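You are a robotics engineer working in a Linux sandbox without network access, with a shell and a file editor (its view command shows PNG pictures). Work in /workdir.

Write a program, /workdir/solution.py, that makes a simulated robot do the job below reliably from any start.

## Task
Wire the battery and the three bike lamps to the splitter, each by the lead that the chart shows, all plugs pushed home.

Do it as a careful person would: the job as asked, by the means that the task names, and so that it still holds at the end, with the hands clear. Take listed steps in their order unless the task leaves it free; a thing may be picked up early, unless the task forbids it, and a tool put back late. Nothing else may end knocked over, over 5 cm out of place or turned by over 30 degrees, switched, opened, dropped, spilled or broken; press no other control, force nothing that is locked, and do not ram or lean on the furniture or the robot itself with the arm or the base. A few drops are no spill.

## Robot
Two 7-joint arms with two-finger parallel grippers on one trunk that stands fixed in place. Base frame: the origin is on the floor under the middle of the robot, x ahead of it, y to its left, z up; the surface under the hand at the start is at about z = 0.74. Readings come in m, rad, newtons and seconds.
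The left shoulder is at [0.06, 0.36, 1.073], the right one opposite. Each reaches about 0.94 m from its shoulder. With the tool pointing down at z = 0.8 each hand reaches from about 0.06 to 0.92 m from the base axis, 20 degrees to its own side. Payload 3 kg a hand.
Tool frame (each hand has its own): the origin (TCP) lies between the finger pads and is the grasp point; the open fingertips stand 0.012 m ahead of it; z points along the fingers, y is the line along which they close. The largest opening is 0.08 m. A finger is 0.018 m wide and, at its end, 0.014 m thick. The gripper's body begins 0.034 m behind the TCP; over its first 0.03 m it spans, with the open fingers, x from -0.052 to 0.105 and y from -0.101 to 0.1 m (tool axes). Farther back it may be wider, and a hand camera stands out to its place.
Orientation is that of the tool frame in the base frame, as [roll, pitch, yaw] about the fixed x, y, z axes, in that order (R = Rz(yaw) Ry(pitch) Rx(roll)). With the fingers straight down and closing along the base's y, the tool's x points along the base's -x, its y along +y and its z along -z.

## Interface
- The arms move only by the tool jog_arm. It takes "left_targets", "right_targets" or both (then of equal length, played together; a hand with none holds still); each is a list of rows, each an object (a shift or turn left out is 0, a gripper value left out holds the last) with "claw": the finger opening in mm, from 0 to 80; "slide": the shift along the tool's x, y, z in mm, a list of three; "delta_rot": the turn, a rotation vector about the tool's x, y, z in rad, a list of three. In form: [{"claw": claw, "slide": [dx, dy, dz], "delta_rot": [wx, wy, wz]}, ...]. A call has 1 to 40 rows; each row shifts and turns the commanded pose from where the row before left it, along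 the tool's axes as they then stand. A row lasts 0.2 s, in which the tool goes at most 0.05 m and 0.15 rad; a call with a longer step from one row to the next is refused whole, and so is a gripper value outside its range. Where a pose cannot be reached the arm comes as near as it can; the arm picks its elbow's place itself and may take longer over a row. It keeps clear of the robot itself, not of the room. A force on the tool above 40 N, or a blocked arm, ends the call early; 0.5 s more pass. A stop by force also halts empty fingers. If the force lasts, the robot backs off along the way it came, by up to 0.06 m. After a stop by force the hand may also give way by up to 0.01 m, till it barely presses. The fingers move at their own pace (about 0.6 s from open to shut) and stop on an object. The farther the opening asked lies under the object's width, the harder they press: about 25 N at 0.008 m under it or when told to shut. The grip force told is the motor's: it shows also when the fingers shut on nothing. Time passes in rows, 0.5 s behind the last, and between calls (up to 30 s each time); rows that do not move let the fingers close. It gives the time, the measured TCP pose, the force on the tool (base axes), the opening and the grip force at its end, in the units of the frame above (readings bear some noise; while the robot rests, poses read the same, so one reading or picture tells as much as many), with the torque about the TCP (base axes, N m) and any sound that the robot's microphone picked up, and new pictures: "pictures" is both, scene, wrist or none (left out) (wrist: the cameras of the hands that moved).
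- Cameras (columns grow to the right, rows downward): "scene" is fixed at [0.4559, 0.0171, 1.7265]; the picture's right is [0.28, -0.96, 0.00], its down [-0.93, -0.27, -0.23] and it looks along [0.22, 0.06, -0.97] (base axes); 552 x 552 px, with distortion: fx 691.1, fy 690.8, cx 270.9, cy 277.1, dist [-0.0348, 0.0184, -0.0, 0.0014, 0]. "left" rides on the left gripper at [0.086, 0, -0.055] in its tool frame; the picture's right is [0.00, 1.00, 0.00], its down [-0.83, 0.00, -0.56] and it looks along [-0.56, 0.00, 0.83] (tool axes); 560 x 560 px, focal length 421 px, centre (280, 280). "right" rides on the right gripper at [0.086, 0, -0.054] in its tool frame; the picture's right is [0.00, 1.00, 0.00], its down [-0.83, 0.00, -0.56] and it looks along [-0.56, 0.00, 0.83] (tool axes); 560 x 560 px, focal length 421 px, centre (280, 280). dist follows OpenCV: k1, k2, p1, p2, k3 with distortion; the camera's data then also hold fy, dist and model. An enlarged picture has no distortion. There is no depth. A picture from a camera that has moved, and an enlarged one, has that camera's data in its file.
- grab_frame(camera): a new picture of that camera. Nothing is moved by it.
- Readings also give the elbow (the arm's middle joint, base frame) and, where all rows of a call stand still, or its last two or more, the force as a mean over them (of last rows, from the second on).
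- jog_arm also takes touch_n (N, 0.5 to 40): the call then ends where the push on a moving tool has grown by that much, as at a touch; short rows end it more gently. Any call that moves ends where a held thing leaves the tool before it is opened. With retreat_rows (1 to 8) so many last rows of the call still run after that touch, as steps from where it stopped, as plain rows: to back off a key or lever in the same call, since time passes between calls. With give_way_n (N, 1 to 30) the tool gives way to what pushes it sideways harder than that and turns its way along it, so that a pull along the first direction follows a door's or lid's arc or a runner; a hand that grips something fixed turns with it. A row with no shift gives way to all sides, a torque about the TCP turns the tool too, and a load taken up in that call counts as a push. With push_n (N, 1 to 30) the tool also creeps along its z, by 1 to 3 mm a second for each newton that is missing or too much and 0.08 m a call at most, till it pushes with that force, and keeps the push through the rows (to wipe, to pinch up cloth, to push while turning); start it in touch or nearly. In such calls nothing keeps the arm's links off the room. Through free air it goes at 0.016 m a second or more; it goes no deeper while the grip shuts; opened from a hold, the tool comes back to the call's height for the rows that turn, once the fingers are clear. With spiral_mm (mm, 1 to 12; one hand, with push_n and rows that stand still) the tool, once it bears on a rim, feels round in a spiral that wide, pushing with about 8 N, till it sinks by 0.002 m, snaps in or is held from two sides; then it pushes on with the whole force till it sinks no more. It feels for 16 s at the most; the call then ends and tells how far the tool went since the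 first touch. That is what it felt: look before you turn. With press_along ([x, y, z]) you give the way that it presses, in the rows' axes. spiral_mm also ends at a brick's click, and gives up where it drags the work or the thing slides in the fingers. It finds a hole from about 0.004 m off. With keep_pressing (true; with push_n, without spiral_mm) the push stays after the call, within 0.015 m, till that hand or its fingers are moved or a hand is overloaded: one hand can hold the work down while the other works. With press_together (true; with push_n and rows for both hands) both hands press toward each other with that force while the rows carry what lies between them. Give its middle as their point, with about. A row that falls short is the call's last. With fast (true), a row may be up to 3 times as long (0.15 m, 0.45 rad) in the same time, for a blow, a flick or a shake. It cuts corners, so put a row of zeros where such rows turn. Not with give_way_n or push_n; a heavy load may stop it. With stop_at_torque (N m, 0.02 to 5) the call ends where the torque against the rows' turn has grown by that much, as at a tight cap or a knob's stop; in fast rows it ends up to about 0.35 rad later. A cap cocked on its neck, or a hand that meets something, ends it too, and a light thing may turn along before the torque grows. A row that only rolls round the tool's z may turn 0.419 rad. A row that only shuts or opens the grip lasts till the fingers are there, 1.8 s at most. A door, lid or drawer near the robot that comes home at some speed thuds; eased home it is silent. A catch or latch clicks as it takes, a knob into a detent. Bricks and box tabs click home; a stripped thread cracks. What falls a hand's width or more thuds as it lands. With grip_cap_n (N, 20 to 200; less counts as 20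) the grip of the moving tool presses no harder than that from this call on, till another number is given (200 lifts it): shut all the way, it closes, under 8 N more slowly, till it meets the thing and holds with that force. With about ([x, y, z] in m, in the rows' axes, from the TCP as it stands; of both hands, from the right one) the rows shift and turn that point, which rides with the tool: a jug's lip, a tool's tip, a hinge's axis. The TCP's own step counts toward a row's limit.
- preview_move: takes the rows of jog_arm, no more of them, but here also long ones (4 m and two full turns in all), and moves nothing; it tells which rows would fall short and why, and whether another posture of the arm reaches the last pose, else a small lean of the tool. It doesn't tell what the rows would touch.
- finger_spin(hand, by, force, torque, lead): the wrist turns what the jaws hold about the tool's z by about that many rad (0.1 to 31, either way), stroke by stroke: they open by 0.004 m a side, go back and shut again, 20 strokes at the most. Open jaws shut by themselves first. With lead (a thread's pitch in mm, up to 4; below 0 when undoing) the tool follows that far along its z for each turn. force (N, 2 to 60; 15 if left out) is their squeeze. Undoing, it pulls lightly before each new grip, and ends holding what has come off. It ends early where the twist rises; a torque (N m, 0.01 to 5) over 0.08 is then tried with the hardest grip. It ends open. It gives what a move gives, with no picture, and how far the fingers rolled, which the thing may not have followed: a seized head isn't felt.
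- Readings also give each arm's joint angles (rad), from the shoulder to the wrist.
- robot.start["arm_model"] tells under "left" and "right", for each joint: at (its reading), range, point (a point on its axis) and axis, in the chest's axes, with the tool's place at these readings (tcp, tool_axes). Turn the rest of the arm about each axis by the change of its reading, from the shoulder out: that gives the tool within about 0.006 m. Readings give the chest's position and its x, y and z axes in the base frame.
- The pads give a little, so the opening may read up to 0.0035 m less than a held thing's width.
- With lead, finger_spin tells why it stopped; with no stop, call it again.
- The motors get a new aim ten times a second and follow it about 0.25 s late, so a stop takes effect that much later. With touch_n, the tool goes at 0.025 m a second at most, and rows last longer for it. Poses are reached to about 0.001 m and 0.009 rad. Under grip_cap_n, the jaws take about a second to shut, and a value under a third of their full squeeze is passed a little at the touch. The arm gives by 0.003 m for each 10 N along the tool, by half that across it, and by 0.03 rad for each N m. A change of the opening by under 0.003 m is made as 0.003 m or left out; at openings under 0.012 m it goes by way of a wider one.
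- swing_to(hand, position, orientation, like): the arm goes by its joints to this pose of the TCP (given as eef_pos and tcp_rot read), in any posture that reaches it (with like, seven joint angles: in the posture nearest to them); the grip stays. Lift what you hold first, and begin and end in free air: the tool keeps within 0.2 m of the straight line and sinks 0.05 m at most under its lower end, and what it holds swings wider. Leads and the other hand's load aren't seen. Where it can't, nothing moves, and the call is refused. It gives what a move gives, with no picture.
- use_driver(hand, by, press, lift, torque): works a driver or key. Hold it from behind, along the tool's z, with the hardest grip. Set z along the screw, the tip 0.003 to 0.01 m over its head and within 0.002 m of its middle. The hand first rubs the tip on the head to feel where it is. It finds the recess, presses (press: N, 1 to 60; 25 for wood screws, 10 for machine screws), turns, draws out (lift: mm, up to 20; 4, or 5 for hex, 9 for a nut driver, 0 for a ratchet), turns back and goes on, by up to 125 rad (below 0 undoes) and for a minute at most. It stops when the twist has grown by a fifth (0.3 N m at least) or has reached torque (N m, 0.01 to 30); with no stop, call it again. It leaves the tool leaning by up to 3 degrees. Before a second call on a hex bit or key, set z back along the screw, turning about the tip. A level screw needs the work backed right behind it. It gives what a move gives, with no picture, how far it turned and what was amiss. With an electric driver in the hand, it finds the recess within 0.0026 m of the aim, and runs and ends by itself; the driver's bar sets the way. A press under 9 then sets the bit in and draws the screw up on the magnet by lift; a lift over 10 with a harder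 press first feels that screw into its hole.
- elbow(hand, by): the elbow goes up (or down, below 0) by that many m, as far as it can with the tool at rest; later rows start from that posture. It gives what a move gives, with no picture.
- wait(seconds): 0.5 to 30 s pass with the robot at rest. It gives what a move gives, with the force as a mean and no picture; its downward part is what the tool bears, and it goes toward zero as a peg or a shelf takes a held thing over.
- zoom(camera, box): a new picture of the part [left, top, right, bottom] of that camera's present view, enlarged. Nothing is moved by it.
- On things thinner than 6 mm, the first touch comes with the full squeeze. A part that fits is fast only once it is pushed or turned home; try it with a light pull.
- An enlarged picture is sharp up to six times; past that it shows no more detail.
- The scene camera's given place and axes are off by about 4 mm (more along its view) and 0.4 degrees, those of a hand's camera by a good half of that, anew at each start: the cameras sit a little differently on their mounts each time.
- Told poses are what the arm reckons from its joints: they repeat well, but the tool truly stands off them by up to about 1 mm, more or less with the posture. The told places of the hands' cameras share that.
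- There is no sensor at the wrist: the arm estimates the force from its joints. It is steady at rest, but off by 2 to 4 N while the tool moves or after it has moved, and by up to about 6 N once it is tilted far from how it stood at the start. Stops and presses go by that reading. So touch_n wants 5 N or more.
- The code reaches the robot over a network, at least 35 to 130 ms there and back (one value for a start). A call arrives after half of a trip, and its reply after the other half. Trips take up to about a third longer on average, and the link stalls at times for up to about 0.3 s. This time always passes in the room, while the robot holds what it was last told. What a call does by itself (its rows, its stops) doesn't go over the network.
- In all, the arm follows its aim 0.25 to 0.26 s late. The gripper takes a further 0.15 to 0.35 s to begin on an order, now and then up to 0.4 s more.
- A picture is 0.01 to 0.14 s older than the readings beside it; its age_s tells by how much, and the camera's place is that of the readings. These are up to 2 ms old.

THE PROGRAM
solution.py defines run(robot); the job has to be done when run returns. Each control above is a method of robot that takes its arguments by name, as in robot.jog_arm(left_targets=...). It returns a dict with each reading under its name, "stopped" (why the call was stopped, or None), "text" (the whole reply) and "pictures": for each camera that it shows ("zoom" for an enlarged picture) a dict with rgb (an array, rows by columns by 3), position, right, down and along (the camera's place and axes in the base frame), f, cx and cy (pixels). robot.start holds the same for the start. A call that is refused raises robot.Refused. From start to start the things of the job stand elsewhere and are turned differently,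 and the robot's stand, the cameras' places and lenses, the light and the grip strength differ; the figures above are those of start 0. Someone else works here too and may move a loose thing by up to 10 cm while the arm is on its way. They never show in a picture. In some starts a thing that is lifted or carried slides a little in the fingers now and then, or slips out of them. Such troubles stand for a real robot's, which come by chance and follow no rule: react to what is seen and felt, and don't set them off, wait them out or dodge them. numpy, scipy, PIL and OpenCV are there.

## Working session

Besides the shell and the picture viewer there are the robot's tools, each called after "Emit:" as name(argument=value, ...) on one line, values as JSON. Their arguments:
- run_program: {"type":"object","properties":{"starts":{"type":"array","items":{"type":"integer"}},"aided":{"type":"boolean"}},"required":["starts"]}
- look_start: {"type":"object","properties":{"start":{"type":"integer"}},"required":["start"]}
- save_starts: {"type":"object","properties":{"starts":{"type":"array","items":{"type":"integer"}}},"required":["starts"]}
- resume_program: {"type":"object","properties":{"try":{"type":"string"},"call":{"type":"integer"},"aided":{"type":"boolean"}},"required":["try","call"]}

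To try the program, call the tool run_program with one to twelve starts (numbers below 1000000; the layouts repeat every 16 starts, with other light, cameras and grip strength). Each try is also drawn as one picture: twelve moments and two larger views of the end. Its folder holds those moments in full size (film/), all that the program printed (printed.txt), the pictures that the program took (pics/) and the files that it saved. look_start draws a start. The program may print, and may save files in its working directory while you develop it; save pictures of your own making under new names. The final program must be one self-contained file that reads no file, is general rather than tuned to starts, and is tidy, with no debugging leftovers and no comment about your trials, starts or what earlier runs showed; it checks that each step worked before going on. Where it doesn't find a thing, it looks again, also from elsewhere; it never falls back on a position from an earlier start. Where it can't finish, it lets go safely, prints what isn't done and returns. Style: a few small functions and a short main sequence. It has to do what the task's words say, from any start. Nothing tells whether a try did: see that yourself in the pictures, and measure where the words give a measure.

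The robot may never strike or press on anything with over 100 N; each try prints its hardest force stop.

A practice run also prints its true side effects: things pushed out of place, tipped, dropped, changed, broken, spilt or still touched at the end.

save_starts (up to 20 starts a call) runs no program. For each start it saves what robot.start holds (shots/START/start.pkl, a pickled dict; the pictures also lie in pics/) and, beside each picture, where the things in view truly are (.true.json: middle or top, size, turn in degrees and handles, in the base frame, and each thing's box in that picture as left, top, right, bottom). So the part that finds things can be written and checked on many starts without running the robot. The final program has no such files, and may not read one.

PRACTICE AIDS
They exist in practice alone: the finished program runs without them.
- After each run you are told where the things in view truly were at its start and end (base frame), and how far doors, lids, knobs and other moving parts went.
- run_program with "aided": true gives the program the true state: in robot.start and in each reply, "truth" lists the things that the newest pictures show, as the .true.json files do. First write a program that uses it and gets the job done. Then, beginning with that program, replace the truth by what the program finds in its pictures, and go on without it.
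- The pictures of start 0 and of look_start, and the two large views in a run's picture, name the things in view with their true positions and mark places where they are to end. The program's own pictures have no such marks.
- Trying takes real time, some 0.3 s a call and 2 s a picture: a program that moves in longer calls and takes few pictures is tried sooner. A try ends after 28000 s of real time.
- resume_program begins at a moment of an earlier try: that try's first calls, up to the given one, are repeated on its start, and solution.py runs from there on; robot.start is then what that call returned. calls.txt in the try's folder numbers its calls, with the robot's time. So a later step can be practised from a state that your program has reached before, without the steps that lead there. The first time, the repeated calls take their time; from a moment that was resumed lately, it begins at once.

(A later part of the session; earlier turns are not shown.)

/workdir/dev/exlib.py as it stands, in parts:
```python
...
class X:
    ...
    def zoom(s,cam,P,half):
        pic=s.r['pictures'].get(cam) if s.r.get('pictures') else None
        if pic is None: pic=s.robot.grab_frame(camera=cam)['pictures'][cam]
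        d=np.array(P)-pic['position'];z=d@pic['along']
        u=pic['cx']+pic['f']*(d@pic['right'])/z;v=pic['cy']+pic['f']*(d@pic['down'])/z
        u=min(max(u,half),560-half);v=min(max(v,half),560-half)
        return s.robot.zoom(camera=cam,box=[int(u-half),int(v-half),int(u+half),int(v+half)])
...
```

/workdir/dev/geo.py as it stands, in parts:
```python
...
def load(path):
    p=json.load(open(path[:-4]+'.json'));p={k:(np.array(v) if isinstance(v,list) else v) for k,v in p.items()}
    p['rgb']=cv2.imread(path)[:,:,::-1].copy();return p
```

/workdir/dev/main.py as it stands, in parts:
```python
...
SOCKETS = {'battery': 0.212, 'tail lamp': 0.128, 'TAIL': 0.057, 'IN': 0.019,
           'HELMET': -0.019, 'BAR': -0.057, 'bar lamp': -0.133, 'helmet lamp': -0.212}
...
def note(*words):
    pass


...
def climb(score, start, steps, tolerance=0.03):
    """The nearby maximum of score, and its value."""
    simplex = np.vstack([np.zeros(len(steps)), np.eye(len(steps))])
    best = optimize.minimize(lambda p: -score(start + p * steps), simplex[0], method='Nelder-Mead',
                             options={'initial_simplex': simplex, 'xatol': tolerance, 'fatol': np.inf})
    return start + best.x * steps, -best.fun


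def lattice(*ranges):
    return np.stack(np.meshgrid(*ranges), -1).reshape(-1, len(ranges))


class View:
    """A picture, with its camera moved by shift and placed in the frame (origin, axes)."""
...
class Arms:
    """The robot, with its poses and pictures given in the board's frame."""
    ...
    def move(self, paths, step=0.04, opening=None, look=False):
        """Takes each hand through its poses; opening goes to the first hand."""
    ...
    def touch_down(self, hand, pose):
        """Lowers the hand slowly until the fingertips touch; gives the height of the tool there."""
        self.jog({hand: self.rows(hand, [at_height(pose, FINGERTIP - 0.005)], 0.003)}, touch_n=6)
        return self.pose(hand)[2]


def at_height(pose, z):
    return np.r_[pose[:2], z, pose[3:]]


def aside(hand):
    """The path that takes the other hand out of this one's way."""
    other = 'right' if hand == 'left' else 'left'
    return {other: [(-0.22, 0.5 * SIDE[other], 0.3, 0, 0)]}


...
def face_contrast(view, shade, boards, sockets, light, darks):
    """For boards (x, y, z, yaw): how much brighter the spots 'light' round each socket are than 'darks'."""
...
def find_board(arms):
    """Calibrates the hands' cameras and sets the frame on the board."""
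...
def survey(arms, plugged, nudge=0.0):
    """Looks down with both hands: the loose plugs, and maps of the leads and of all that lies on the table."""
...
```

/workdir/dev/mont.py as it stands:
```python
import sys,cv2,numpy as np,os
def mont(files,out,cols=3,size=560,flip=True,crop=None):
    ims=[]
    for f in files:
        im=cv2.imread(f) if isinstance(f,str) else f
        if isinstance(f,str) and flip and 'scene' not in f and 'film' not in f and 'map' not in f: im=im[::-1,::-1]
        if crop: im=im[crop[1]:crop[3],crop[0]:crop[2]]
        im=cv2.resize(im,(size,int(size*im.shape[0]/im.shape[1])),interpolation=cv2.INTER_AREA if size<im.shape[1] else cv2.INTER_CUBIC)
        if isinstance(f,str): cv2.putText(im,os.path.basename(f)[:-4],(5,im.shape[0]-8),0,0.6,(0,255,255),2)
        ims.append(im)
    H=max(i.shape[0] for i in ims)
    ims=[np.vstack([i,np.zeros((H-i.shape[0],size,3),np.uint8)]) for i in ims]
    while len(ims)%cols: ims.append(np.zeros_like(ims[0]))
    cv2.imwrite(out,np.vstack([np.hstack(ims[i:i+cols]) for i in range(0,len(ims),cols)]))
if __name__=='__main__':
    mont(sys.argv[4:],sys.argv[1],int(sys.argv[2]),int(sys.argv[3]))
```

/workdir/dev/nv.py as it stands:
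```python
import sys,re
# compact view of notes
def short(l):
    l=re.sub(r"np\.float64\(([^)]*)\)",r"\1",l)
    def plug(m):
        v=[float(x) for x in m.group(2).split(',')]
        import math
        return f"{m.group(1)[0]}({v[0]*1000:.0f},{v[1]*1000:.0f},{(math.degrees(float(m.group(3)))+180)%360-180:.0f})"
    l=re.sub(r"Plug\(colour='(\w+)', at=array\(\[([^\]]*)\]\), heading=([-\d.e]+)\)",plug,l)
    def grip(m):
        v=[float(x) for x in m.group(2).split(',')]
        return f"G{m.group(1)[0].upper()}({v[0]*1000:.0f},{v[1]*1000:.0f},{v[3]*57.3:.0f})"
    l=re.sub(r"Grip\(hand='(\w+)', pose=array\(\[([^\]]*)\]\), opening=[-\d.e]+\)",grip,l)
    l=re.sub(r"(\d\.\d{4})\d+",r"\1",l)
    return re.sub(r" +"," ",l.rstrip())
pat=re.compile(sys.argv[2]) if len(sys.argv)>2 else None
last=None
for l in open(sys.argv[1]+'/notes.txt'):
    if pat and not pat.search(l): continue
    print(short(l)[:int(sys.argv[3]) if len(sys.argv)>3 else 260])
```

```bash
cd /workdir && cat > dev/e_probe.py <<'EOF'

def run(robot):
    arms = Arms(robot)
    find_board(arms)
    survey(arms, set())
    hand = 'right'
    def probe(x, y, yaw, tilt):
        pose = np.array([x, y, 0.035, yaw, tilt])
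        try:
            arms.move({hand: [at_height(pose, 0.12), pose], **aside(hand)}, opening=0)
            h = arms.touch_down(hand, pose)
            t = abs(tilt)
            note('probe', x, y, round(yaw, 2), tilt, 'h', round(h, 4), 'excess', round(h - 0.012 * np.cos(t) - 0.009 * np.sin(t), 4), arms.reply[hand + '_force'], arms.reply[hand + '_ft_torque'])
            if tilt in (0.5, -0.5): robot.grab_frame(camera='right')
            arms.move({hand: [at_height(pose, 0.12)]})
        except Trouble as t:
            note('trouble', x, y, yaw, tilt, t)
            arms.move({hand: [at_height(arms.pose(hand), 0.12)]})
    for tilt in (0, 0.21, 0.35, 0.45, 0.55, 0.65):
        probe(-0.09, -0.03 if False else -0.29, 0, tilt)
    for tilt in (0.0, 0.21, 0.35, 0.45, 0.55):
        for x in (-0.018, -0.028, -0.038, -0.048):
            if tilt == 0 and x > -0.03: continue
            probe(x, -0.133, 0, tilt)
    for tilt in (0.21, 0.35, 0.45):
        for y in (-0.212, -0.02):
            probe(-0.02, y, 0, tilt)
EOF
cat dev/main.py dev/e_probe.py dev/dbg.py > solution.py
```

```text
(no output)
```

Emit:
run_program(starts=[15], aided=true)

```text
start 15: the program ran to its end; ended at 163 s after 92 calls; force stops 3, the hardest at 40 N; side effects: none; picture: runs/006_start15/film.png
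truly, at the start (base frame, m): blue lead middle [0.602, -0.127, 0.743]; blue plug middle [0.605, 0.075, 0.746], turned -1.0 degrees; blue plug middle [0.598, -0.328, 0.746], turned 179.0 degrees; red lead middle [0.564, -0.015, 0.743]; red plug middle [0.56, 0.187, 0.746], turned 3.0 degrees; red plug middle [0.568, -0.217, 0.746], turned -179.0 degrees; white lead middle [0.542, -0.127, 0.743]; white plug middle [0.53, 0.074, 0.746], turned 10.0 degrees; white plug middle [0.537, -0.328, 0.746], turned 178.0 degrees; yellow lead middle [0.488, -0.112, 0.743]; yellow plug middle [0.507, 0.089, 0.746], turned -5.0 degrees; yellow plug middle [0.469, -0.313, 0.746], turned 175.0 degrees; pedal platform middle [0.677, 0.36, 0.81], turned -90.0 degrees; spindle nut middle [0.594, 0.39, 0.763], turned -90.0 degrees; wiring chart middle [0.844, -0.133, 0.873], turned -92.0 degrees
truly, at the end (base frame, m): blue lead middle [0.601, -0.126, 0.743]; blue plug middle [0.606, 0.076, 0.747], turned -1.0 degrees; blue plug middle [0.598, -0.328, 0.747], turned 179.0 degrees; red lead middle [0.564, -0.015, 0.743]; red plug middle [0.56, 0.187, 0.746], turned 3.0 degrees; white lead middle [0.542, -0.127, 0.743]; white plug middle [0.53, 0.074, 0.746], turned 10.0 degrees; yellow lead middle [0.488, -0.112, 0.743]; yellow plug middle [0.507, 0.089, 0.746], turned -5.0 degrees; wiring chart middle [0.844, -0.133, 0.873], turned -92.0 degrees; pedal platform middle [0.677, 0.36, 0.81], turned -90.0 degrees
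```

```bash
cd /workdir && python3 dev/nv.py runs/006_start15 'probe|trouble' 150
```

```text
[15s #5] probe -0.09 -0.29 0 0 h 0.0116 excess -0.0004 [-0.6, 0.6, -1.1] [-0.13, -0.02, 0.12]
[20s #8] probe -0.09 -0.29 0 0.21 h 0.013 excess -0.0006 [1.7, -1.3, 2.4] [0.14, 0.3, -0.01]
[25s #11] probe -0.09 -0.29 0 0.35 h 0.0139 excess -0.0004 [0.5, -0.2, 1.9] [-0.01, 0.34, -0.11]
[30s #14] probe -0.09 -0.29 0 0.45 h 0.0146 excess -0.0001 [-0.2, 1.3, 1.4] [-0.11, 0.25, -0.13]
[35s #17] probe -0.09 -0.29 0 0.55 h 0.0177 excess 0.0028 [1.3, 1.1, 2.8] [-0.06, 0.48, -0.05]
[37s #19] trouble -0.09 -0.29 0 0.65 the right hand fell short
[42s #22] probe -0.038 -0.133 0 0.0 h 0.025 excess 0.013 [0.7, 1.0, 1.0] [-0.17, 0.11, 0.01]
[47s #25] probe -0.048 -0.133 0 0.0 h 0.02 excess 0.008 [-1.9, 2.4, 2.2] [-0.29, -0.21, 0.16]
[52s #28] probe -0.018 -0.133 0 0.21 h 0.0191 excess 0.0055 [1.6, 0.5, 1.5] [-0.07, 0.3, 0.04]
[57s #31] probe -0.028 -0.133 0 0.21 h 0.0166 excess 0.003 [-0.3, 0.2, 0.4] [-0.04, 0.08, 0.04]
[62s #34] probe -0.038 -0.133 0 0.21 h 0.013 excess -0.0006 [0.1, -0.4, 1.6] [-0.01, 0.25, 0.06]
[67s #37] probe -0.048 -0.133 0 0.21 h 0.0167 excess 0.0031 [0.3, -0.4, 5.0] [-0.03, 0.17, -0.02]
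[72s #40] probe -0.018 -0.133 0 0.35 h 0.0198 excess 0.0055 [-1.0, -0.4, 1.9] [0.05, 0.12, -0.06]
[77s #43] probe -0.028 -0.133 0 0.35 h 0.0139 excess -0.0004 [0.6, -0.2, 2.8] [0.06, 0.32, 0.0]
[82s #46] probe -0.038 -0.133 0 0.35 h 0.0139 excess -0.0004 [0.0, 1.1, 2.1] [-0.07, 0.25, -0.11]
[86s #49] probe -0.048 -0.133 0 0.35 h 0.0174 excess 0.0031 [0.7, -0.2, 2.6] [0.0, 0.19, 0.0]
[91s #52] probe -0.018 -0.133 0 0.45 h 0.0197 excess 0.005 [-0.7, 0.1, 2.6] [-0.04, 0.2, -0.06]
[96s #55] probe -0.028 -0.133 0 0.45 h 0.0143 excess -0.0004 [0.9, -0.3, 3.8] [0.05, 0.44, -0.05]
[102s #58] probe -0.038 -0.133 0 0.45 h 0.0144 excess -0.0003 [-0.9, -0.1, 1.7] [0.05, 0.25, -0.05]
[107s #61] probe -0.048 -0.133 0 0.45 h 0.0143 excess -0.0004 [-0.8, 0.1, 1.1] [0.02, 0.14, 0.0]
[112s #64] probe -0.018 -0.133 0 0.55 h 0.0187 excess 0.0038 [-1.8, 1.3, -0.1] [-0.1, 0.07, -0.23]
[117s #67] probe -0.028 -0.133 0 0.55 h 0.0143 excess -0.0006 [-0.3, 0.7, 2.4] [-0.01, 0.38, -0.16]
[122s #70] probe -0.038 -0.133 0 0.55 h 0.0144 excess -0.0005 [1.6, 1.9, 1.1] [-0.1, 0.36, -0.26]
[127s #73] probe -0.048 -0.133 0 0.55 h 0.0144 excess -0.0005 [-0.2, 0.3, 2.0] [0.0, 0.36, -0.11]
[132s #76] probe -0.02 -0.212 0 0.21 h 0.0183 excess 0.0047 [0.4, 0.2, 1.6] [-0.16, 0.19, -0.02]
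[138s #79] probe -0.02 -0.02 0 0.21 h 0.015 excess 0.0014 [0.0, 1.3, 2.7] [-0.1, 0.13, -0.03]
[144s #82] probe -0.02 -0.212 0 0.35 h 0.0139 excess -0.0004 [0.8, 0.5, 3.2] [-0.11, 0.29, -0.03]
[150s #85] probe -0.02 -0.02 0 0.35 h 0.0137 excess -0.0006 [1.3, 2.1, 1.6] [-0.27, 0.27, -0.04]
[156s #88] probe -0.02 -0.212 0 0.45 h 0.0141 excess -0.0006 [1.0, 1.4, 2.9] [-0.03, 0.45, -0.2]
[162s #91] probe -0.02 -0.02 0 0.45 h 0.0143 excess -0.0004 [2.1, 0.8, 0.1] [-0.09, 0.33, -0.13]
```

```bash
cd /workdir && python3 dev/nv.py runs/005_start3 'pushed|trouble the' 330; python3 dev/nv.py runs/005_start1 '' 140 | grep -B5 'trouble' | grep -v map | cut -c1-110; ls runs/005_start3/pics | grep zoom | grep png
```

```text
[477s #234] trouble the fingers came down on something
[542s #264] pushed TAIL [-0.002 0. 0.0055] 0.0002 [ 0.0013 0.0015 -0.0005 -0.0017 -0.023 ] ['heard: snap', 'stops so far: 4, the hardest at 40 N', 'stopped in row 3 (left hand): it sank and bears again, or is held from two sides; the commanded pose is now the measured one']
[564s #276] pushed tail lamp [-0.0026 0. 0.0059] 0.0005 [ 0.0013 0.0015 -0.0004 0.0023 -0.017 ] ['heard: snap', 'stops so far: 5, the hardest at 40 N', 'stopped in row 3 (left hand): it sank and bears again, or is held from two sides; the commanded pose is now the measured one']
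[593s #288] pushed IN [-0.0016 0. 0.0064] 0.0004 [-0.0025 0.0013 0.0016 0.0104 -0.024 ] ['stops so far: 5, the hardest at 40 N', 'stopped in row 3 (left hand): it sank and bears again, or is held from two sides; the commanded pose is now the measured one']
[595s #289] trouble the red plug did not go into IN
[643s #312] pushed IN [-0.0025 0. 0.0055] 0.0001 [ 0.0018 0.0017 0.0001 -0.0042 -0.023 ] ['heard: snap', 'stops so far: 5, the hardest at 40 N', 'stopped in row 3 (left hand): it sank and bears again, or is held from two sides; the commanded pose is now the measured one']
[666s #324] pushed battery [-0.0027 0. 0.0054] 0.0005 [ 0.0012 0.0012 0.0001 0.0012 -0.025 ] ['heard: snap', 'stops so far: 5, the hardest at 40 N', 'stopped in row 3 (left hand): it sank and bears again, or is held from two sides; the commanded pose is now the measured one']
[697s #336] pushed HELMET [-0.002 0. 0.0066] 0.0003 [-0.0018 0.0007 0.0001 0.0302 -0.021 ] ['stops so far: 6, the hardest at 40 N', 'stopped in row 3 (left hand): it sank and bears again, or is held from two sides; the commanded pose is now the measured one']
[698s #337] trouble the white plug did not go into HELMET
[727s #351] pushed HELMET [-0.0024 0. 0.0055] 0.0002 [ 0.0015 0.0014 0.0001 0.0003 -0.014 ] ['heard: snap', 'stops so far: 6, the hardest at 40 N', 'stopped in row 3 (left hand): it sank and bears again, or is held from two sides; the commanded pose is now the measured one']
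[752s #363] pushed helmet lamp [-0.0013 0. 0.0059] 0.0007 [ 0.0012 0.0008 0.0001 0.0091 -0.021 ] ['heard: snap', 'stops so far: 6, the hardest at 40 N', 'stopped in row 3 (right hand): it sank and bears again, or is held from two sides; the commanded pose is now the measured one']
[48s #26] gap 0.0122
[56s #30] bring w(-80,-188,-71) [-0.196 -0.197 0.0065] None
[56s #30] cable grip GR(-92,-148,-46) 0.0416
[62s #33] touch 0.0205
[62s #33] trouble the fingers came down on something
[67s #36] bring w(-80,-187,-69) [-0.196 -0.197 0.0065] None
[67s #36] cable grip GR(-92,-149,-45) 0.0407
[73s #39] touch 0.0185
[73s #39] trouble the fingers came down on something
[78s #42] bring w(-81,-188,-71) [-0.196 -0.197 0.0065] None
[78s #42] cable grip GR(-92,-150,-45) 0.0401
[83s #45] touch 0.0158
[85s #47] gap 0.0
[85s #47] trouble the grip missed
[91s #50] bring w(-87,-190,-77) [-0.196 -0.197 0.0065] None
[91s #50] cable grip GR(-96,-148,-49) 0.0437
[98s #53] touch 0.0153
[100s #55] gap 0.0
[100s #55] trouble the grip missed
[104s #58] bring w(-91,-192,-77) [-0.196 -0.197 0.0065] None
[104s #58] cable grip GR(-99,-156,-53) 0.0367
[111s #61] touch 0.0161
[112s #63] gap 0.0
[112s #63] trouble the grip missed
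308_zoom.png
321_zoom.png
333_zoom.png
359_zoom.png
372_zoom.png
384_zoom.png
400_zoom.png
413_zoom.png
```

```bash
cd /workdir && python3 - <<'EOF'
import sys; sys.path.insert(0,'dev')
import mont,glob,pickle
fs=sorted(glob.glob('runs/005_start3/pics/*zoom.png'))
mont.mont(fs,'/tmp/m.png',4,370)
L=pickle.load(open('runs/005_start3/log.pkl','rb'))['log']
for i,(n,kw,r) in enumerate(L):
    if 'spiral_mm' in kw:
        h='left' if 'left_targets' in kw else 'right'
        print(i+1,round(r['t']-L[i-1][2]['t'],1),[l for l in r['text'].split('\n') if 'since the first' in l],r[h+'_force'],r[h+'_ft_torque'],r[h+'_finger_gap'])
EOF
```

```text
264 3.7 ['the left tool went since the first touch: [0.0081, 0.0004, 0.0005]'] [-2.5, 3.4, 1.0] [-0.17, -0.11, 0.11] 0.0117
276 4.2 ['the left tool went since the first touch: [0.0079, 0.0002, 0.0]'] [-2.2, 1.1, -1.4] [-0.22, -0.26, 0.06] 0.0117
288 9.6 ['the left tool went since the first touch: [0.0033, -0.0003, 0.0016]'] [-3.1, 1.9, 0.7] [-0.17, -0.21, -0.04] 0.0117
312 3.8 ['the left tool went since the first touch: [0.009, 0.0018, 0.0]'] [-1.4, 1.4, 0.2] [-0.05, -0.25, 0.0] 0.012
324 3.8 ['the left tool went since the first touch: [0.0083, 0.0004, 0.0003]'] [-2.4, 1.8, 0.4] [-0.02, -0.08, 0.13] 0.012
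336 10.1 ['the left tool went since the first touch: [0.0054, -0.0003, 0.0006]'] [2.6, -0.2, 0.5] [0.0, -0.18, -0.09] 0.012
351 4.7 ['the left tool went since the first touch: [0.0073, 0.0, 0.0003]'] [-2.9, 1.5, 2.0] [-0.21, -0.21, 0.05] 0.012
363 5.2 ['the right tool went since the first touch: [0.0071, 0.0, 0.0003]'] [0.0, -2.6, -2.4] [0.24, 0.04, 0.15] 0.012
```

View /tmp/m.png

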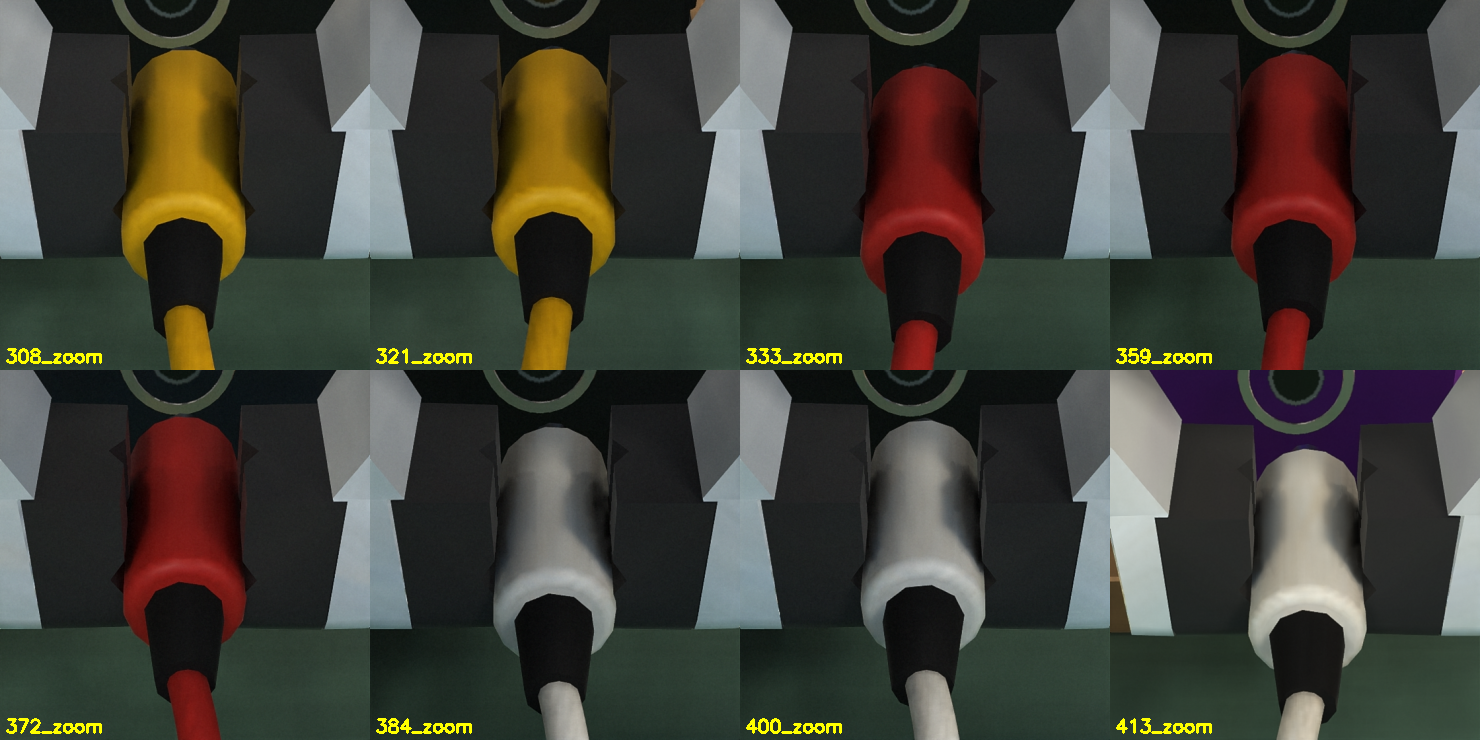

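```bash
cd /workdir && cat > dev/ins.py <<'EOF'
import sys,pickle,re,numpy as np
from scipy.spatial.transform import Rotation as R
np.set_printoptions(precision=1,suppress=True,linewidth=200)
for d in sys.argv[1:]:
    D=pickle.load(open(d+'/log.pkl','rb')); L=D['log']
    print(d,'origin',(D['origin']*1000).round(1),'yaw',round(np.degrees(np.arctan2(D['axes'][1,0],D['axes'][0,0])),2))
    def pose(r,h):
        e=R.from_matrix(R.from_euler('xyz',r[h+'_tcp_rot']).as_matrix()@np.diag([-1,1,-1])).as_rotvec()
        return np.r_[(np.array(r[h+'_eef_pos'])-D['origin'])@D['axes']*1000,np.degrees(e)]
    for i,(n,kw,r) in enumerate(L):
        if 'push_n' in kw:
            h='left' if 'left_targets' in kw else 'right'
            a,b=pose(L[i-1][2],h),pose(r,h)
            went=re.findall(r'first touch: (\[.*\])',r['text'])
            print(' ',i+1,h[0],'dt %.1f'%(r['t']-L[i-1][2]['t']),a,'d',b-a,'went',np.array(eval(went[0]))*1000 if went else '','SNAP' if 'snap' in r['text'] else '--', 'j7 %.2f'%r[h+'_joint angles'][6])
EOF
python3 dev/ins.py runs/005_start*
```

```text
runs/005_start0 origin [761.4  80.1 739.4] yaw -0.31
  246 l dt 4.6 [-29.3  18.9  47.5  -0.2   0.2  -0.1] d [16.8  0.3  0.8  0.6  1.3  0.2] went [ 7.7 -0.2  0.1] SNAP j7 0.39
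  258 l dt 4.4 [-27.9 211.8  48.1   0.1  -0.1  -0.2] d [12.   0.5  0.5  0.2  1.6  0.1] went [7.2 0.  0.5] SNAP j7 0.13
  279 l dt 4.3 [-27.3 -18.8  48.    0.2  -0.   -0.6] d [15.9 -0.1 -0.7 -0.1  1.4  0.4] went [7.6 0.  0.2] SNAP j7 0.42
  291 r dt 4.6 [ -27.9 -212.4   47.9    0.4   -0.1   -0.1] d [15.7  0.7  0.1 -0.5  1.1 -0.1] went [7.7 0.1 0.1] SNAP j7 0.02
  303 l dt 4.3 [-28.6  57.2  48.8   0.1   0.1   0. ] d [15.8 -0.1  0.5  0.2  1.1 -0.1] went [ 7.9 -0.1  0.1] SNAP j7 0.33
  315 l dt 4.4 [-27.9 127.8  48.1  -0.    0.1  -0.5] d [14.3  0.5  0.1 -0.1  1.3  0.4] went [ 7.4 -0.1  0.2] SNAP j7 0.23
runs/005_start1 origin [661.7  29.6 740. ] yaw 0.15
  170 l dt 4.7 [-28.8 -56.2  48.6  -0.   -0.1   0.4] d [14.7 -0.8 -0.2  0.2  1.4 -0. ] went [7.3 0.2 0.1] SNAP j7 0.23
  191 r dt 5.2 [ -28.5 -132.9   48.4   -0.1   -0.     0.4] d [14.1  0.9 -0.3 -0.4  1.1 -0.4] went [ 7.6  0.2 -0.4] SNAP j7 -0.05
  257 l dt 4.3 [-28.9  19.   48.    0.    0.    0.3] d [15.1  0.1 -0.3  0.3  1.1 -0.1] went [ 7.5  0.  -0.1] SNAP j7 0.05
  269 l dt 4.4 [-27.4 212.4  48.5  -0.4  -0.    0.2] d [15.8 -0.3 -0.1  0.4  1.2 -0.2] went [7.5 0.1 0.1] SNAP j7 -0.25
  281 l dt 4.5 [-28.  -19.5  50.1   0.2  -0.2   0.1] d [15.5  0.5 -0.9  0.6  1.8 -0. ] went [7.9 0.1 0.1] SNAP j7 0.26
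  293 r dt 4.4 [ -27.2 -212.6   47.     0.    -0.4    0.1] d [14.5  1.4  0.4 -0.2  1.7  0.2] went [8.  0.1 0.3] SNAP j7 -0.16
  305 l dt 4.3 [-28.   57.4  47.1   0.   -0.1   0.4] d [14.5 -0.2  0.4 -0.2  1.5 -0.3] went [7.5 0.1 0.1] SNAP j7 0.12
  317 l dt 4.1 [-27.9 128.5  48.8   0.1  -0.3   0. ] d [14.8 -0.3  0.3  0.3  1.1 -0.2] went [7.3 0.1 0.3] SNAP j7 0.01
runs/005_start2 origin [612.1 -20.8 740.3] yaw 0.27
  99 r dt 3.8 [-28.8  18.8  49.    0.    0.2   0.4] d [14.6  1.1 -1.1 -0.2  1.  -0.1] went [7.8 0.3 0. ] SNAP j7 0.23
  120 l dt 4.4 [-28.2 212.3  47.6   0.1  -0.   -0.1] d [15.6  0.7  0.   0.5  1.   0.2] went [7.4 0.3 0.1] SNAP j7 -0.25
  132 r dt 4.6 [-28.6  57.   48.7   0.   -0.1   0.5] d [14.6  0.9 -0.3 -0.4  0.9 -0.1] went [7.3 0.  0.3] SNAP j7 0.43
  144 l dt 4.3 [-28.  127.5  47.7   0.   -0.1   0.2] d [14.   1.4  0.1  0.2  1.  -0.1] went [7.6 0.3 0.3] SNAP j7 1.07
  156 r dt 5.3 [-28.1 -18.7  47.7  -0.1   0.2   0. ] d [15.3  0.4  0.  -0.1  0.9  0.1] went [7.1 0.1 0.1] SNAP j7 0.30
  168 r dt 9.8 [ -27.5 -213.    48.1   -0.1    0.5    0.1] d [13.5  1.8  1.   0.7  0.7 -0.8] went [7.5 0.4 0.1] SNAP j7 -0.06
runs/005_start3 origin [611.9  28.9 739.9] yaw 0.19
  264 l dt 3.7 [-28.   57.   47.5   0.    0.1  -0. ] d [14.3  1.6 -0.3  0.2  1.2  0.1] went [8.1 0.4 0.5] SNAP j7 -0.04
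  276 l dt 4.2 [-28.5 127.7  48.1   0.1  -0.3   0.5] d [14.2  1.9 -0.1  0.2  1.3 -0.2] went [7.9 0.2 0. ] SNAP j7 -0.12
  288 l dt 9.6 [-27.1  19.5  48.7  -0.1   0.1   0.1] d [10.   0.9  1.7  0.   1.3  0.7] went [ 3.3 -0.3  1.6] -- j7 0.07
  312 l dt 3.8 [-28.6  18.5  48.5  -0.   -0.3   0.3] d [14.8  2.3 -0.8  0.9  1.6 -0.4] went [9.  1.8 0. ] SNAP j7 0.03
  324 l dt 3.8 [-28.9 212.2  48.   -0.    0.2  -0.1] d [14.4  1.1  0.   0.4  1.2  0.3] went [8.3 0.4 0.3] SNAP j7 -0.27
  336 l dt 10.1 [-28.6 -19.2  48.5  -0.2   0.2   0.4] d [11.8  1.   0.5  0.7  1.   1.5] went [ 5.4 -0.3  0.6] -- j7 0.26
  351 l dt 4.7 [-28.3 -18.4  47.9  -0.   -0.1   0. ] d [14.3  0.9 -0.1  0.4  0.9  0.2] went [7.3 0.  0.3] SNAP j7 0.22
  363 r dt 5.2 [ -27.8 -212.6   48.7    0.1    0.     0.4] d [14.7  1.5  0.   0.7  1.2  0.3] went [7.1 0.  0.3] SNAP j7 -0.35
```

```bash
cd /workdir && python3 - <<'EOF'
import json,glob
for s in (2,5):
    for f in glob.glob(f'shots/{s}/pics/*scene.true.json'):
        d=json.load(open(f))
        for t in (d if isinstance(d,list) else d['things']):
            if 'lead' not in t['name'] and 'plug' not in t['name']: print(s,{k:v for k,v in t.items() if k!='box'})
EOF
ls runs/005_start1/pics | head -12 | tr '\n' ' '; ls runs/005_start1/pics/*left.png | tail -1
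python3 dev/mont.py /tmp/m.png 2 700 $(ls runs/005_start1/pics/*left.png | tail -1) $(ls runs/005_start1/pics/*right.png | tail -1)
```

```text
2 {'name': 'pedal platform', 'centre': [0.627, 0.41, 0.81], 'size': [0.095, 0.02, 0.101], 'yaw': -90.0, 'tilt': 0, 'foot_top_z': [0.76, 0.861]}
2 {'name': 'spindle nut', 'centre': [0.544, 0.44, 0.763], 'size': [0.01, 0.012, 0.007], 'yaw': -90.0, 'tilt': 0, 'foot_top_z': [0.76, 0.767]}
2 {'name': 'wiring chart', 'centre': [0.831, 0.003, 0.873], 'size': [0.42, 0.193, 0.265], 'yaw': -91.0, 'tilt': 0, 'foot_top_z': [0.74, 1.005]}
2 {'name': 'leaflet', 'centre': [0.836, 0.58, 0.873], 'size': [0.42, 0.193, 0.265], 'yaw': -90.0, 'tilt': 0, 'foot_top_z': [0.74, 1.005]}
5 {'name': 'pedal platform', 'centre': [0.777, 0.51, 0.81], 'size': [0.095, 0.02, 0.101], 'yaw': -90.0, 'tilt': 0, 'foot_top_z': [0.76, 0.861]}
5 {'name': 'spindle nut', 'centre': [0.694, 0.54, 0.763], 'size': [0.01, 0.012, 0.007], 'yaw': -90.0, 'tilt': 0, 'foot_top_z': [0.76, 0.767]}
000_left.json 000_left.png 000_right.json 000_right.png 000_scene.json 000_scene.png 001_left.json 001_left.png 001_right.json 001_right.png 002_left.json 002_left.png runs/005_start1/pics/369_left.png
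```

View /tmp/m.png

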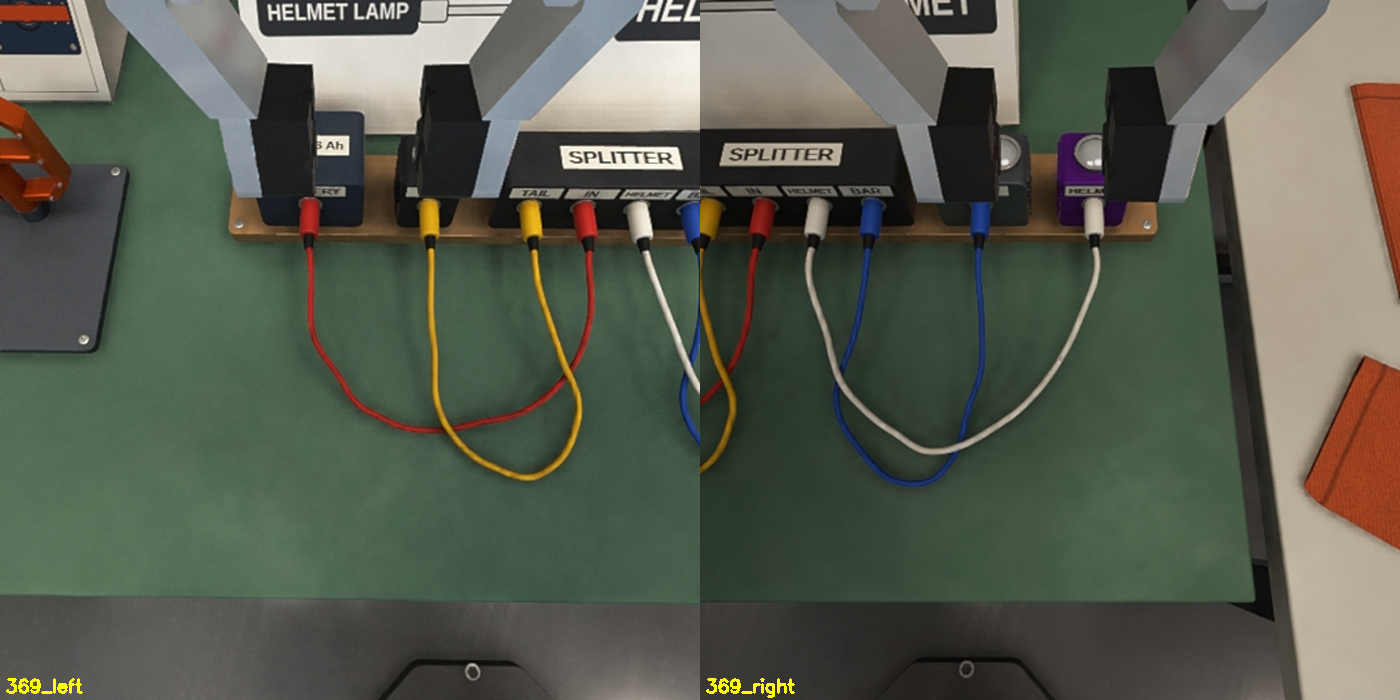

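```bash
cd /workdir && cat > dev/stops.py <<'EOF'
import sys,pickle,re,numpy as np
for d in sys.argv[1:]:
    D=pickle.load(open(d+'/log.pkl','rb')); L=D['log']; last=0
    for i,(n,kw,r) in enumerate(L):
        m=re.search(r'stops so far: (\d+)',r.get('text',''))
        if m and int(m.group(1))>last:
            last=int(m.group(1)); h='left' if 'left_targets' in kw else 'right'
            print(d[5:],i+1,[k for k in kw if 'targets' not in k],((np.array(r[h+'_eef_pos'])-D['origin'])*1000).round(1),str(r['stopped'])[:170])
EOF
python3 dev/stops.py runs/005_start2 runs/005_start1 runs/006_start15; python3 - <<'EOF'
import pickle
L=pickle.load(open('/workdir/runs/006_start15/log.pkl','rb'))['log']
for i in (4,7,21): print(L[i][2]['t']-L[i-1][2]['t'],L[i][2]['stopped'],L[i][2]['text'].split('chest axes')[1].split('\n')[1:])
EOF
```

```text
005_start2 6 ['touch_n'] [-171.8  140.5   12. ] stopped in row 5 (left hand): the force on the tool passed its limit at 40 N (the readings are from after the stop); the commanded pose is now the measured one
005_start2 105 ['touch_n'] [-135.1  140.6   12.2] stopped in row 5 (left hand): the force on the tool passed its limit at 40 N (the readings are from after the stop); the commanded pose is now the measured one
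005_start2 138 ['touch_n'] [-185.3  242.9   12.2] stopped in row 5 (left hand): the force on the tool passed its limit at 40 N (the readings are from after the stop); the commanded pose is now the measured one
005_start2 162 ['touch_n'] [-219.2 -242.9   12.2] stopped in row 6 (right hand): the force on the tool passed its limit at 40 N (the readings are from after the stop); the commanded pose is now the measured one
005_start1 69 ['touch_n'] [-230.9  161.8   12.4] stopped in row 6 (left hand): the force on the tool passed its limit at 40 N (the readings are from after the stop); the commanded pose is now the measured one
005_start1 146 ['touch_n'] [ -17.1 -152.6   22.1] stopped in row 5 (right hand): the force on the tool passed its limit at 40 N (the readings are from after the stop); the commanded pose is now the measured one
005_start1 224 ['touch_n'] [-154.7 -152.9   12. ] stopped in row 6 (right hand): the force on the tool passed its limit at 40 N (the readings are from after the stop); the commanded pose is now the measured one
005_start1 242 ['touch_n'] [-154.4 -163.4   12.2] stopped in row 6 (right hand): the force on the tool passed its limit at 40 N (the readings are from after the stop); the commanded pose is now the measured one
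006_start15 14 ['touch_n'] [ -90.7 -289.5   14.6] stopped in row 9 (right hand): the force on the tool passed its limit at 40 N (the readings are from after the stop); the commanded pose is now the measured one
006_start15 82 ['touch_n'] [ -20.4 -212.    13.9] stopped in row 9 (right hand): the force on the tool passed its limit at 40 N (the readings are from after the stop); the commanded pose is now the measured one
006_start15 88 ['touch_n'] [ -20.9 -211.6   14.1] stopped in row 10 (right hand): the force on the tool passed its limit at 40 N (the readings are from after the stop); the commanded pose is now the measured one
2.5 stopped in row 10 (right hand): the force on the tool changed by as much as was asked; the commanded pose now lies on the row's line, as far along as the tool got ["stopped in row 10 (right hand): the force on the tool changed by as much as was asked; the commanded pose now lies on the row's line, as far along as the tool got"]
2.5 stopped in row 10 (right hand): the force on the tool changed by as much as was asked; the commanded pose now lies on the row's line, as far along as the tool got ["stopped in row 10 (right hand): the force on the tool changed by as much as was asked; the commanded pose now lies on the row's line, as far along as the tool got"]
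1.8999999999999986 stopped in row 6 (right hand): the force on the tool changed by as much as was asked; the commanded pose now lies on the row's line, as far along as the tool got ['stops so far: 1, the hardest at 40 N', "stopped in row 6 (right hand): the force on the tool changed by as much as was asked; the commanded pose now lies on the row's line, as far along as the tool got"]
```

```bash
cd /workdir && cat > dev/rl.py <<'EOF'
# load runs offline
import pickle,glob,json,os,cv2,numpy as np
def load(d):
    D=pickle.load(open(d+'/log.pkl','rb'))
    idx={}
    for f in glob.glob(d+'/pics/*.json'):
        if 'true' in f: continue
        j=json.load(open(f)); cam=f.split('_')[-1][:-5]
        if 'position' in j: idx.setdefault(cam,[]).append((int(os.path.basename(f).split('_')[0]),np.array(j['position']),f[:-5]+'.png'))
    for cam in idx: idx[cam].sort(key=lambda e:e[0])
    ptr={c:1 if c!='zoom' else 0 for c in idx}
    for n,kw,r in D['log']:
        for cam,p in (r.get('pictures') or {}).items():
            if cam not in idx: continue
            k=ptr[cam]
            while k<len(idx[cam]) and np.linalg.norm(idx[cam][k][1]-p['position'])>3e-4: k+=1
            if k<len(idx[cam]): p['file']=idx[cam][k][2]; ptr[cam]=k+1
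    return D
def pic(p):
    q=dict(p); q['rgb']=cv2.imread(p['file'])[...,::-1].copy(); return q
EOF
cat > dev/t7.py <<'EOF'
import sys; sys.path.insert(0,'dev')
import rl,numpy as np,main as M
np.set_printoptions(precision=1,suppress=True)
for d in sys.argv[1:]:
    D=rl.load(d); L=D['log']
    for i,(n,kw,r) in enumerate(L):
        if 'push_n' in kw:
            h='left' if 'left_targets' in kw else 'right'
            v=M.View(rl.pic(L[i-3][2]['pictures'][h]),D['origin'],D['axes'],D['shift'][h])
            end=(np.array(r[h+'_eef_pos'])-D['origin'])@D['axes']
            y=min(M.SOCKETS.values(),key=lambda s:abs(s-end[1]))
            around = np.linspace(0, 2 * np.pi, 24, endpoint=False)
            light, *darks = (radius * np.c_[np.cos(around), np.sin(around)] for radius in (0.0076, 0.0054, 0.0096))
            shade=v.shade(1.2); near=np.arange(-5,6)*0.001
            sc=lambda b:M.face_contrast(v,shade,b,np.array([y]),light,darks)
            B=M.lattice(0,near,near,0)
            b,s=M.climb(sc,B[sc(B).argmax()],np.array([0,0.0005,0.0005,0]))
            print(d[5:],h[0],y,'ring',b[1:3]*1000,'%.2f'%s,'end y %.1f z %.1f'%((end[1]-y)*1000,end[2]*1000-48),'SNAP' if 'snap' in r['text'] else '')
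EOF
python3 dev/t7.py runs/005_start*
```

```text
005_start0 l 0.019 ring [1.  1.1] 0.45 end y 0.2 z 0.3 SNAP
005_start0 l 0.212 ring [ 0.4 -0.4] 0.41 end y 0.3 z 0.6 SNAP
005_start0 l -0.019 ring [0.5 0.5] 0.38 end y 0.1 z -0.7 SNAP
005_start0 r -0.212 ring [0.4 1. ] 0.45 end y 0.3 z 0.0 SNAP
005_start0 l 0.057 ring [0.7 1. ] 0.45 end y 0.1 z 1.3 SNAP
005_start0 l 0.128 ring [0.3 0. ] 0.39 end y 0.3 z 0.2 SNAP
005_start1 l -0.057 ring [-0.6  0.2] 0.53 end y -0.0 z 0.4 SNAP
005_start1 r -0.133 ring [ 0.3 -0.4] 0.47 end y 1.0 z 0.1 SNAP
005_start1 l 0.019 ring [0.2 0.3] 0.47 end y 0.1 z -0.3 SNAP
005_start1 l 0.212 ring [0.2 0.8] 0.55 end y 0.1 z 0.4 SNAP
005_start1 l -0.019 ring [0.  0.5] 0.55 end y -0.0 z 1.2 SNAP
005_start1 r -0.212 ring [ 0.5 -0.1] 0.45 end y 0.8 z -0.6 SNAP
005_start1 l 0.057 ring [-0.4 -0. ] 0.52 end y 0.2 z -0.5 SNAP
005_start1 l 0.128 ring [0.  0.8] 0.55 end y 0.2 z 1.1 SNAP
005_start2 r 0.019 ring [0.9 0.2] 0.64 end y 0.9 z -0.1 SNAP
005_start2 l 0.212 ring [1.  0.5] 0.70 end y 1.0 z -0.4 SNAP
005_start2 r 0.057 ring [1.  1.5] 0.61 end y 0.9 z 0.4 SNAP
005_start2 l 0.128 ring [0.  0.5] 0.70 end y 0.9 z -0.2 SNAP
005_start2 r -0.019 ring [1.4 0.8] 0.66 end y 0.7 z -0.3 SNAP
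005_start2 r -0.212 ring [ 1.  -0.2] 0.60 end y 0.8 z 1.1 SNAP
005_start3 l 0.057 ring [1.9 0.5] 0.53 end y 1.5 z -0.8 SNAP
005_start3 l 0.128 ring [1. 0.] 0.55 end y 1.5 z 0.0 SNAP
005_start3 l 0.019 ring [ 1.  -0.5] 0.61 end y 1.3 z 2.4 
005_start3 l 0.019 ring [1.4 0.3] 0.60 end y 1.7 z -0.3 SNAP
005_start3 l 0.212 ring [1.  0.6] 0.53 end y 1.2 z 0.0 SNAP
005_start3 l -0.019 ring [2. 0.] 0.55 end y 0.7 z 1.0 
005_start3 l -0.019 ring [2. 0.] 0.55 end y 1.4 z -0.2 SNAP
005_start3 r -0.212 ring [0.8 0. ] 0.61 end y 0.8 z 0.7 SNAP
```

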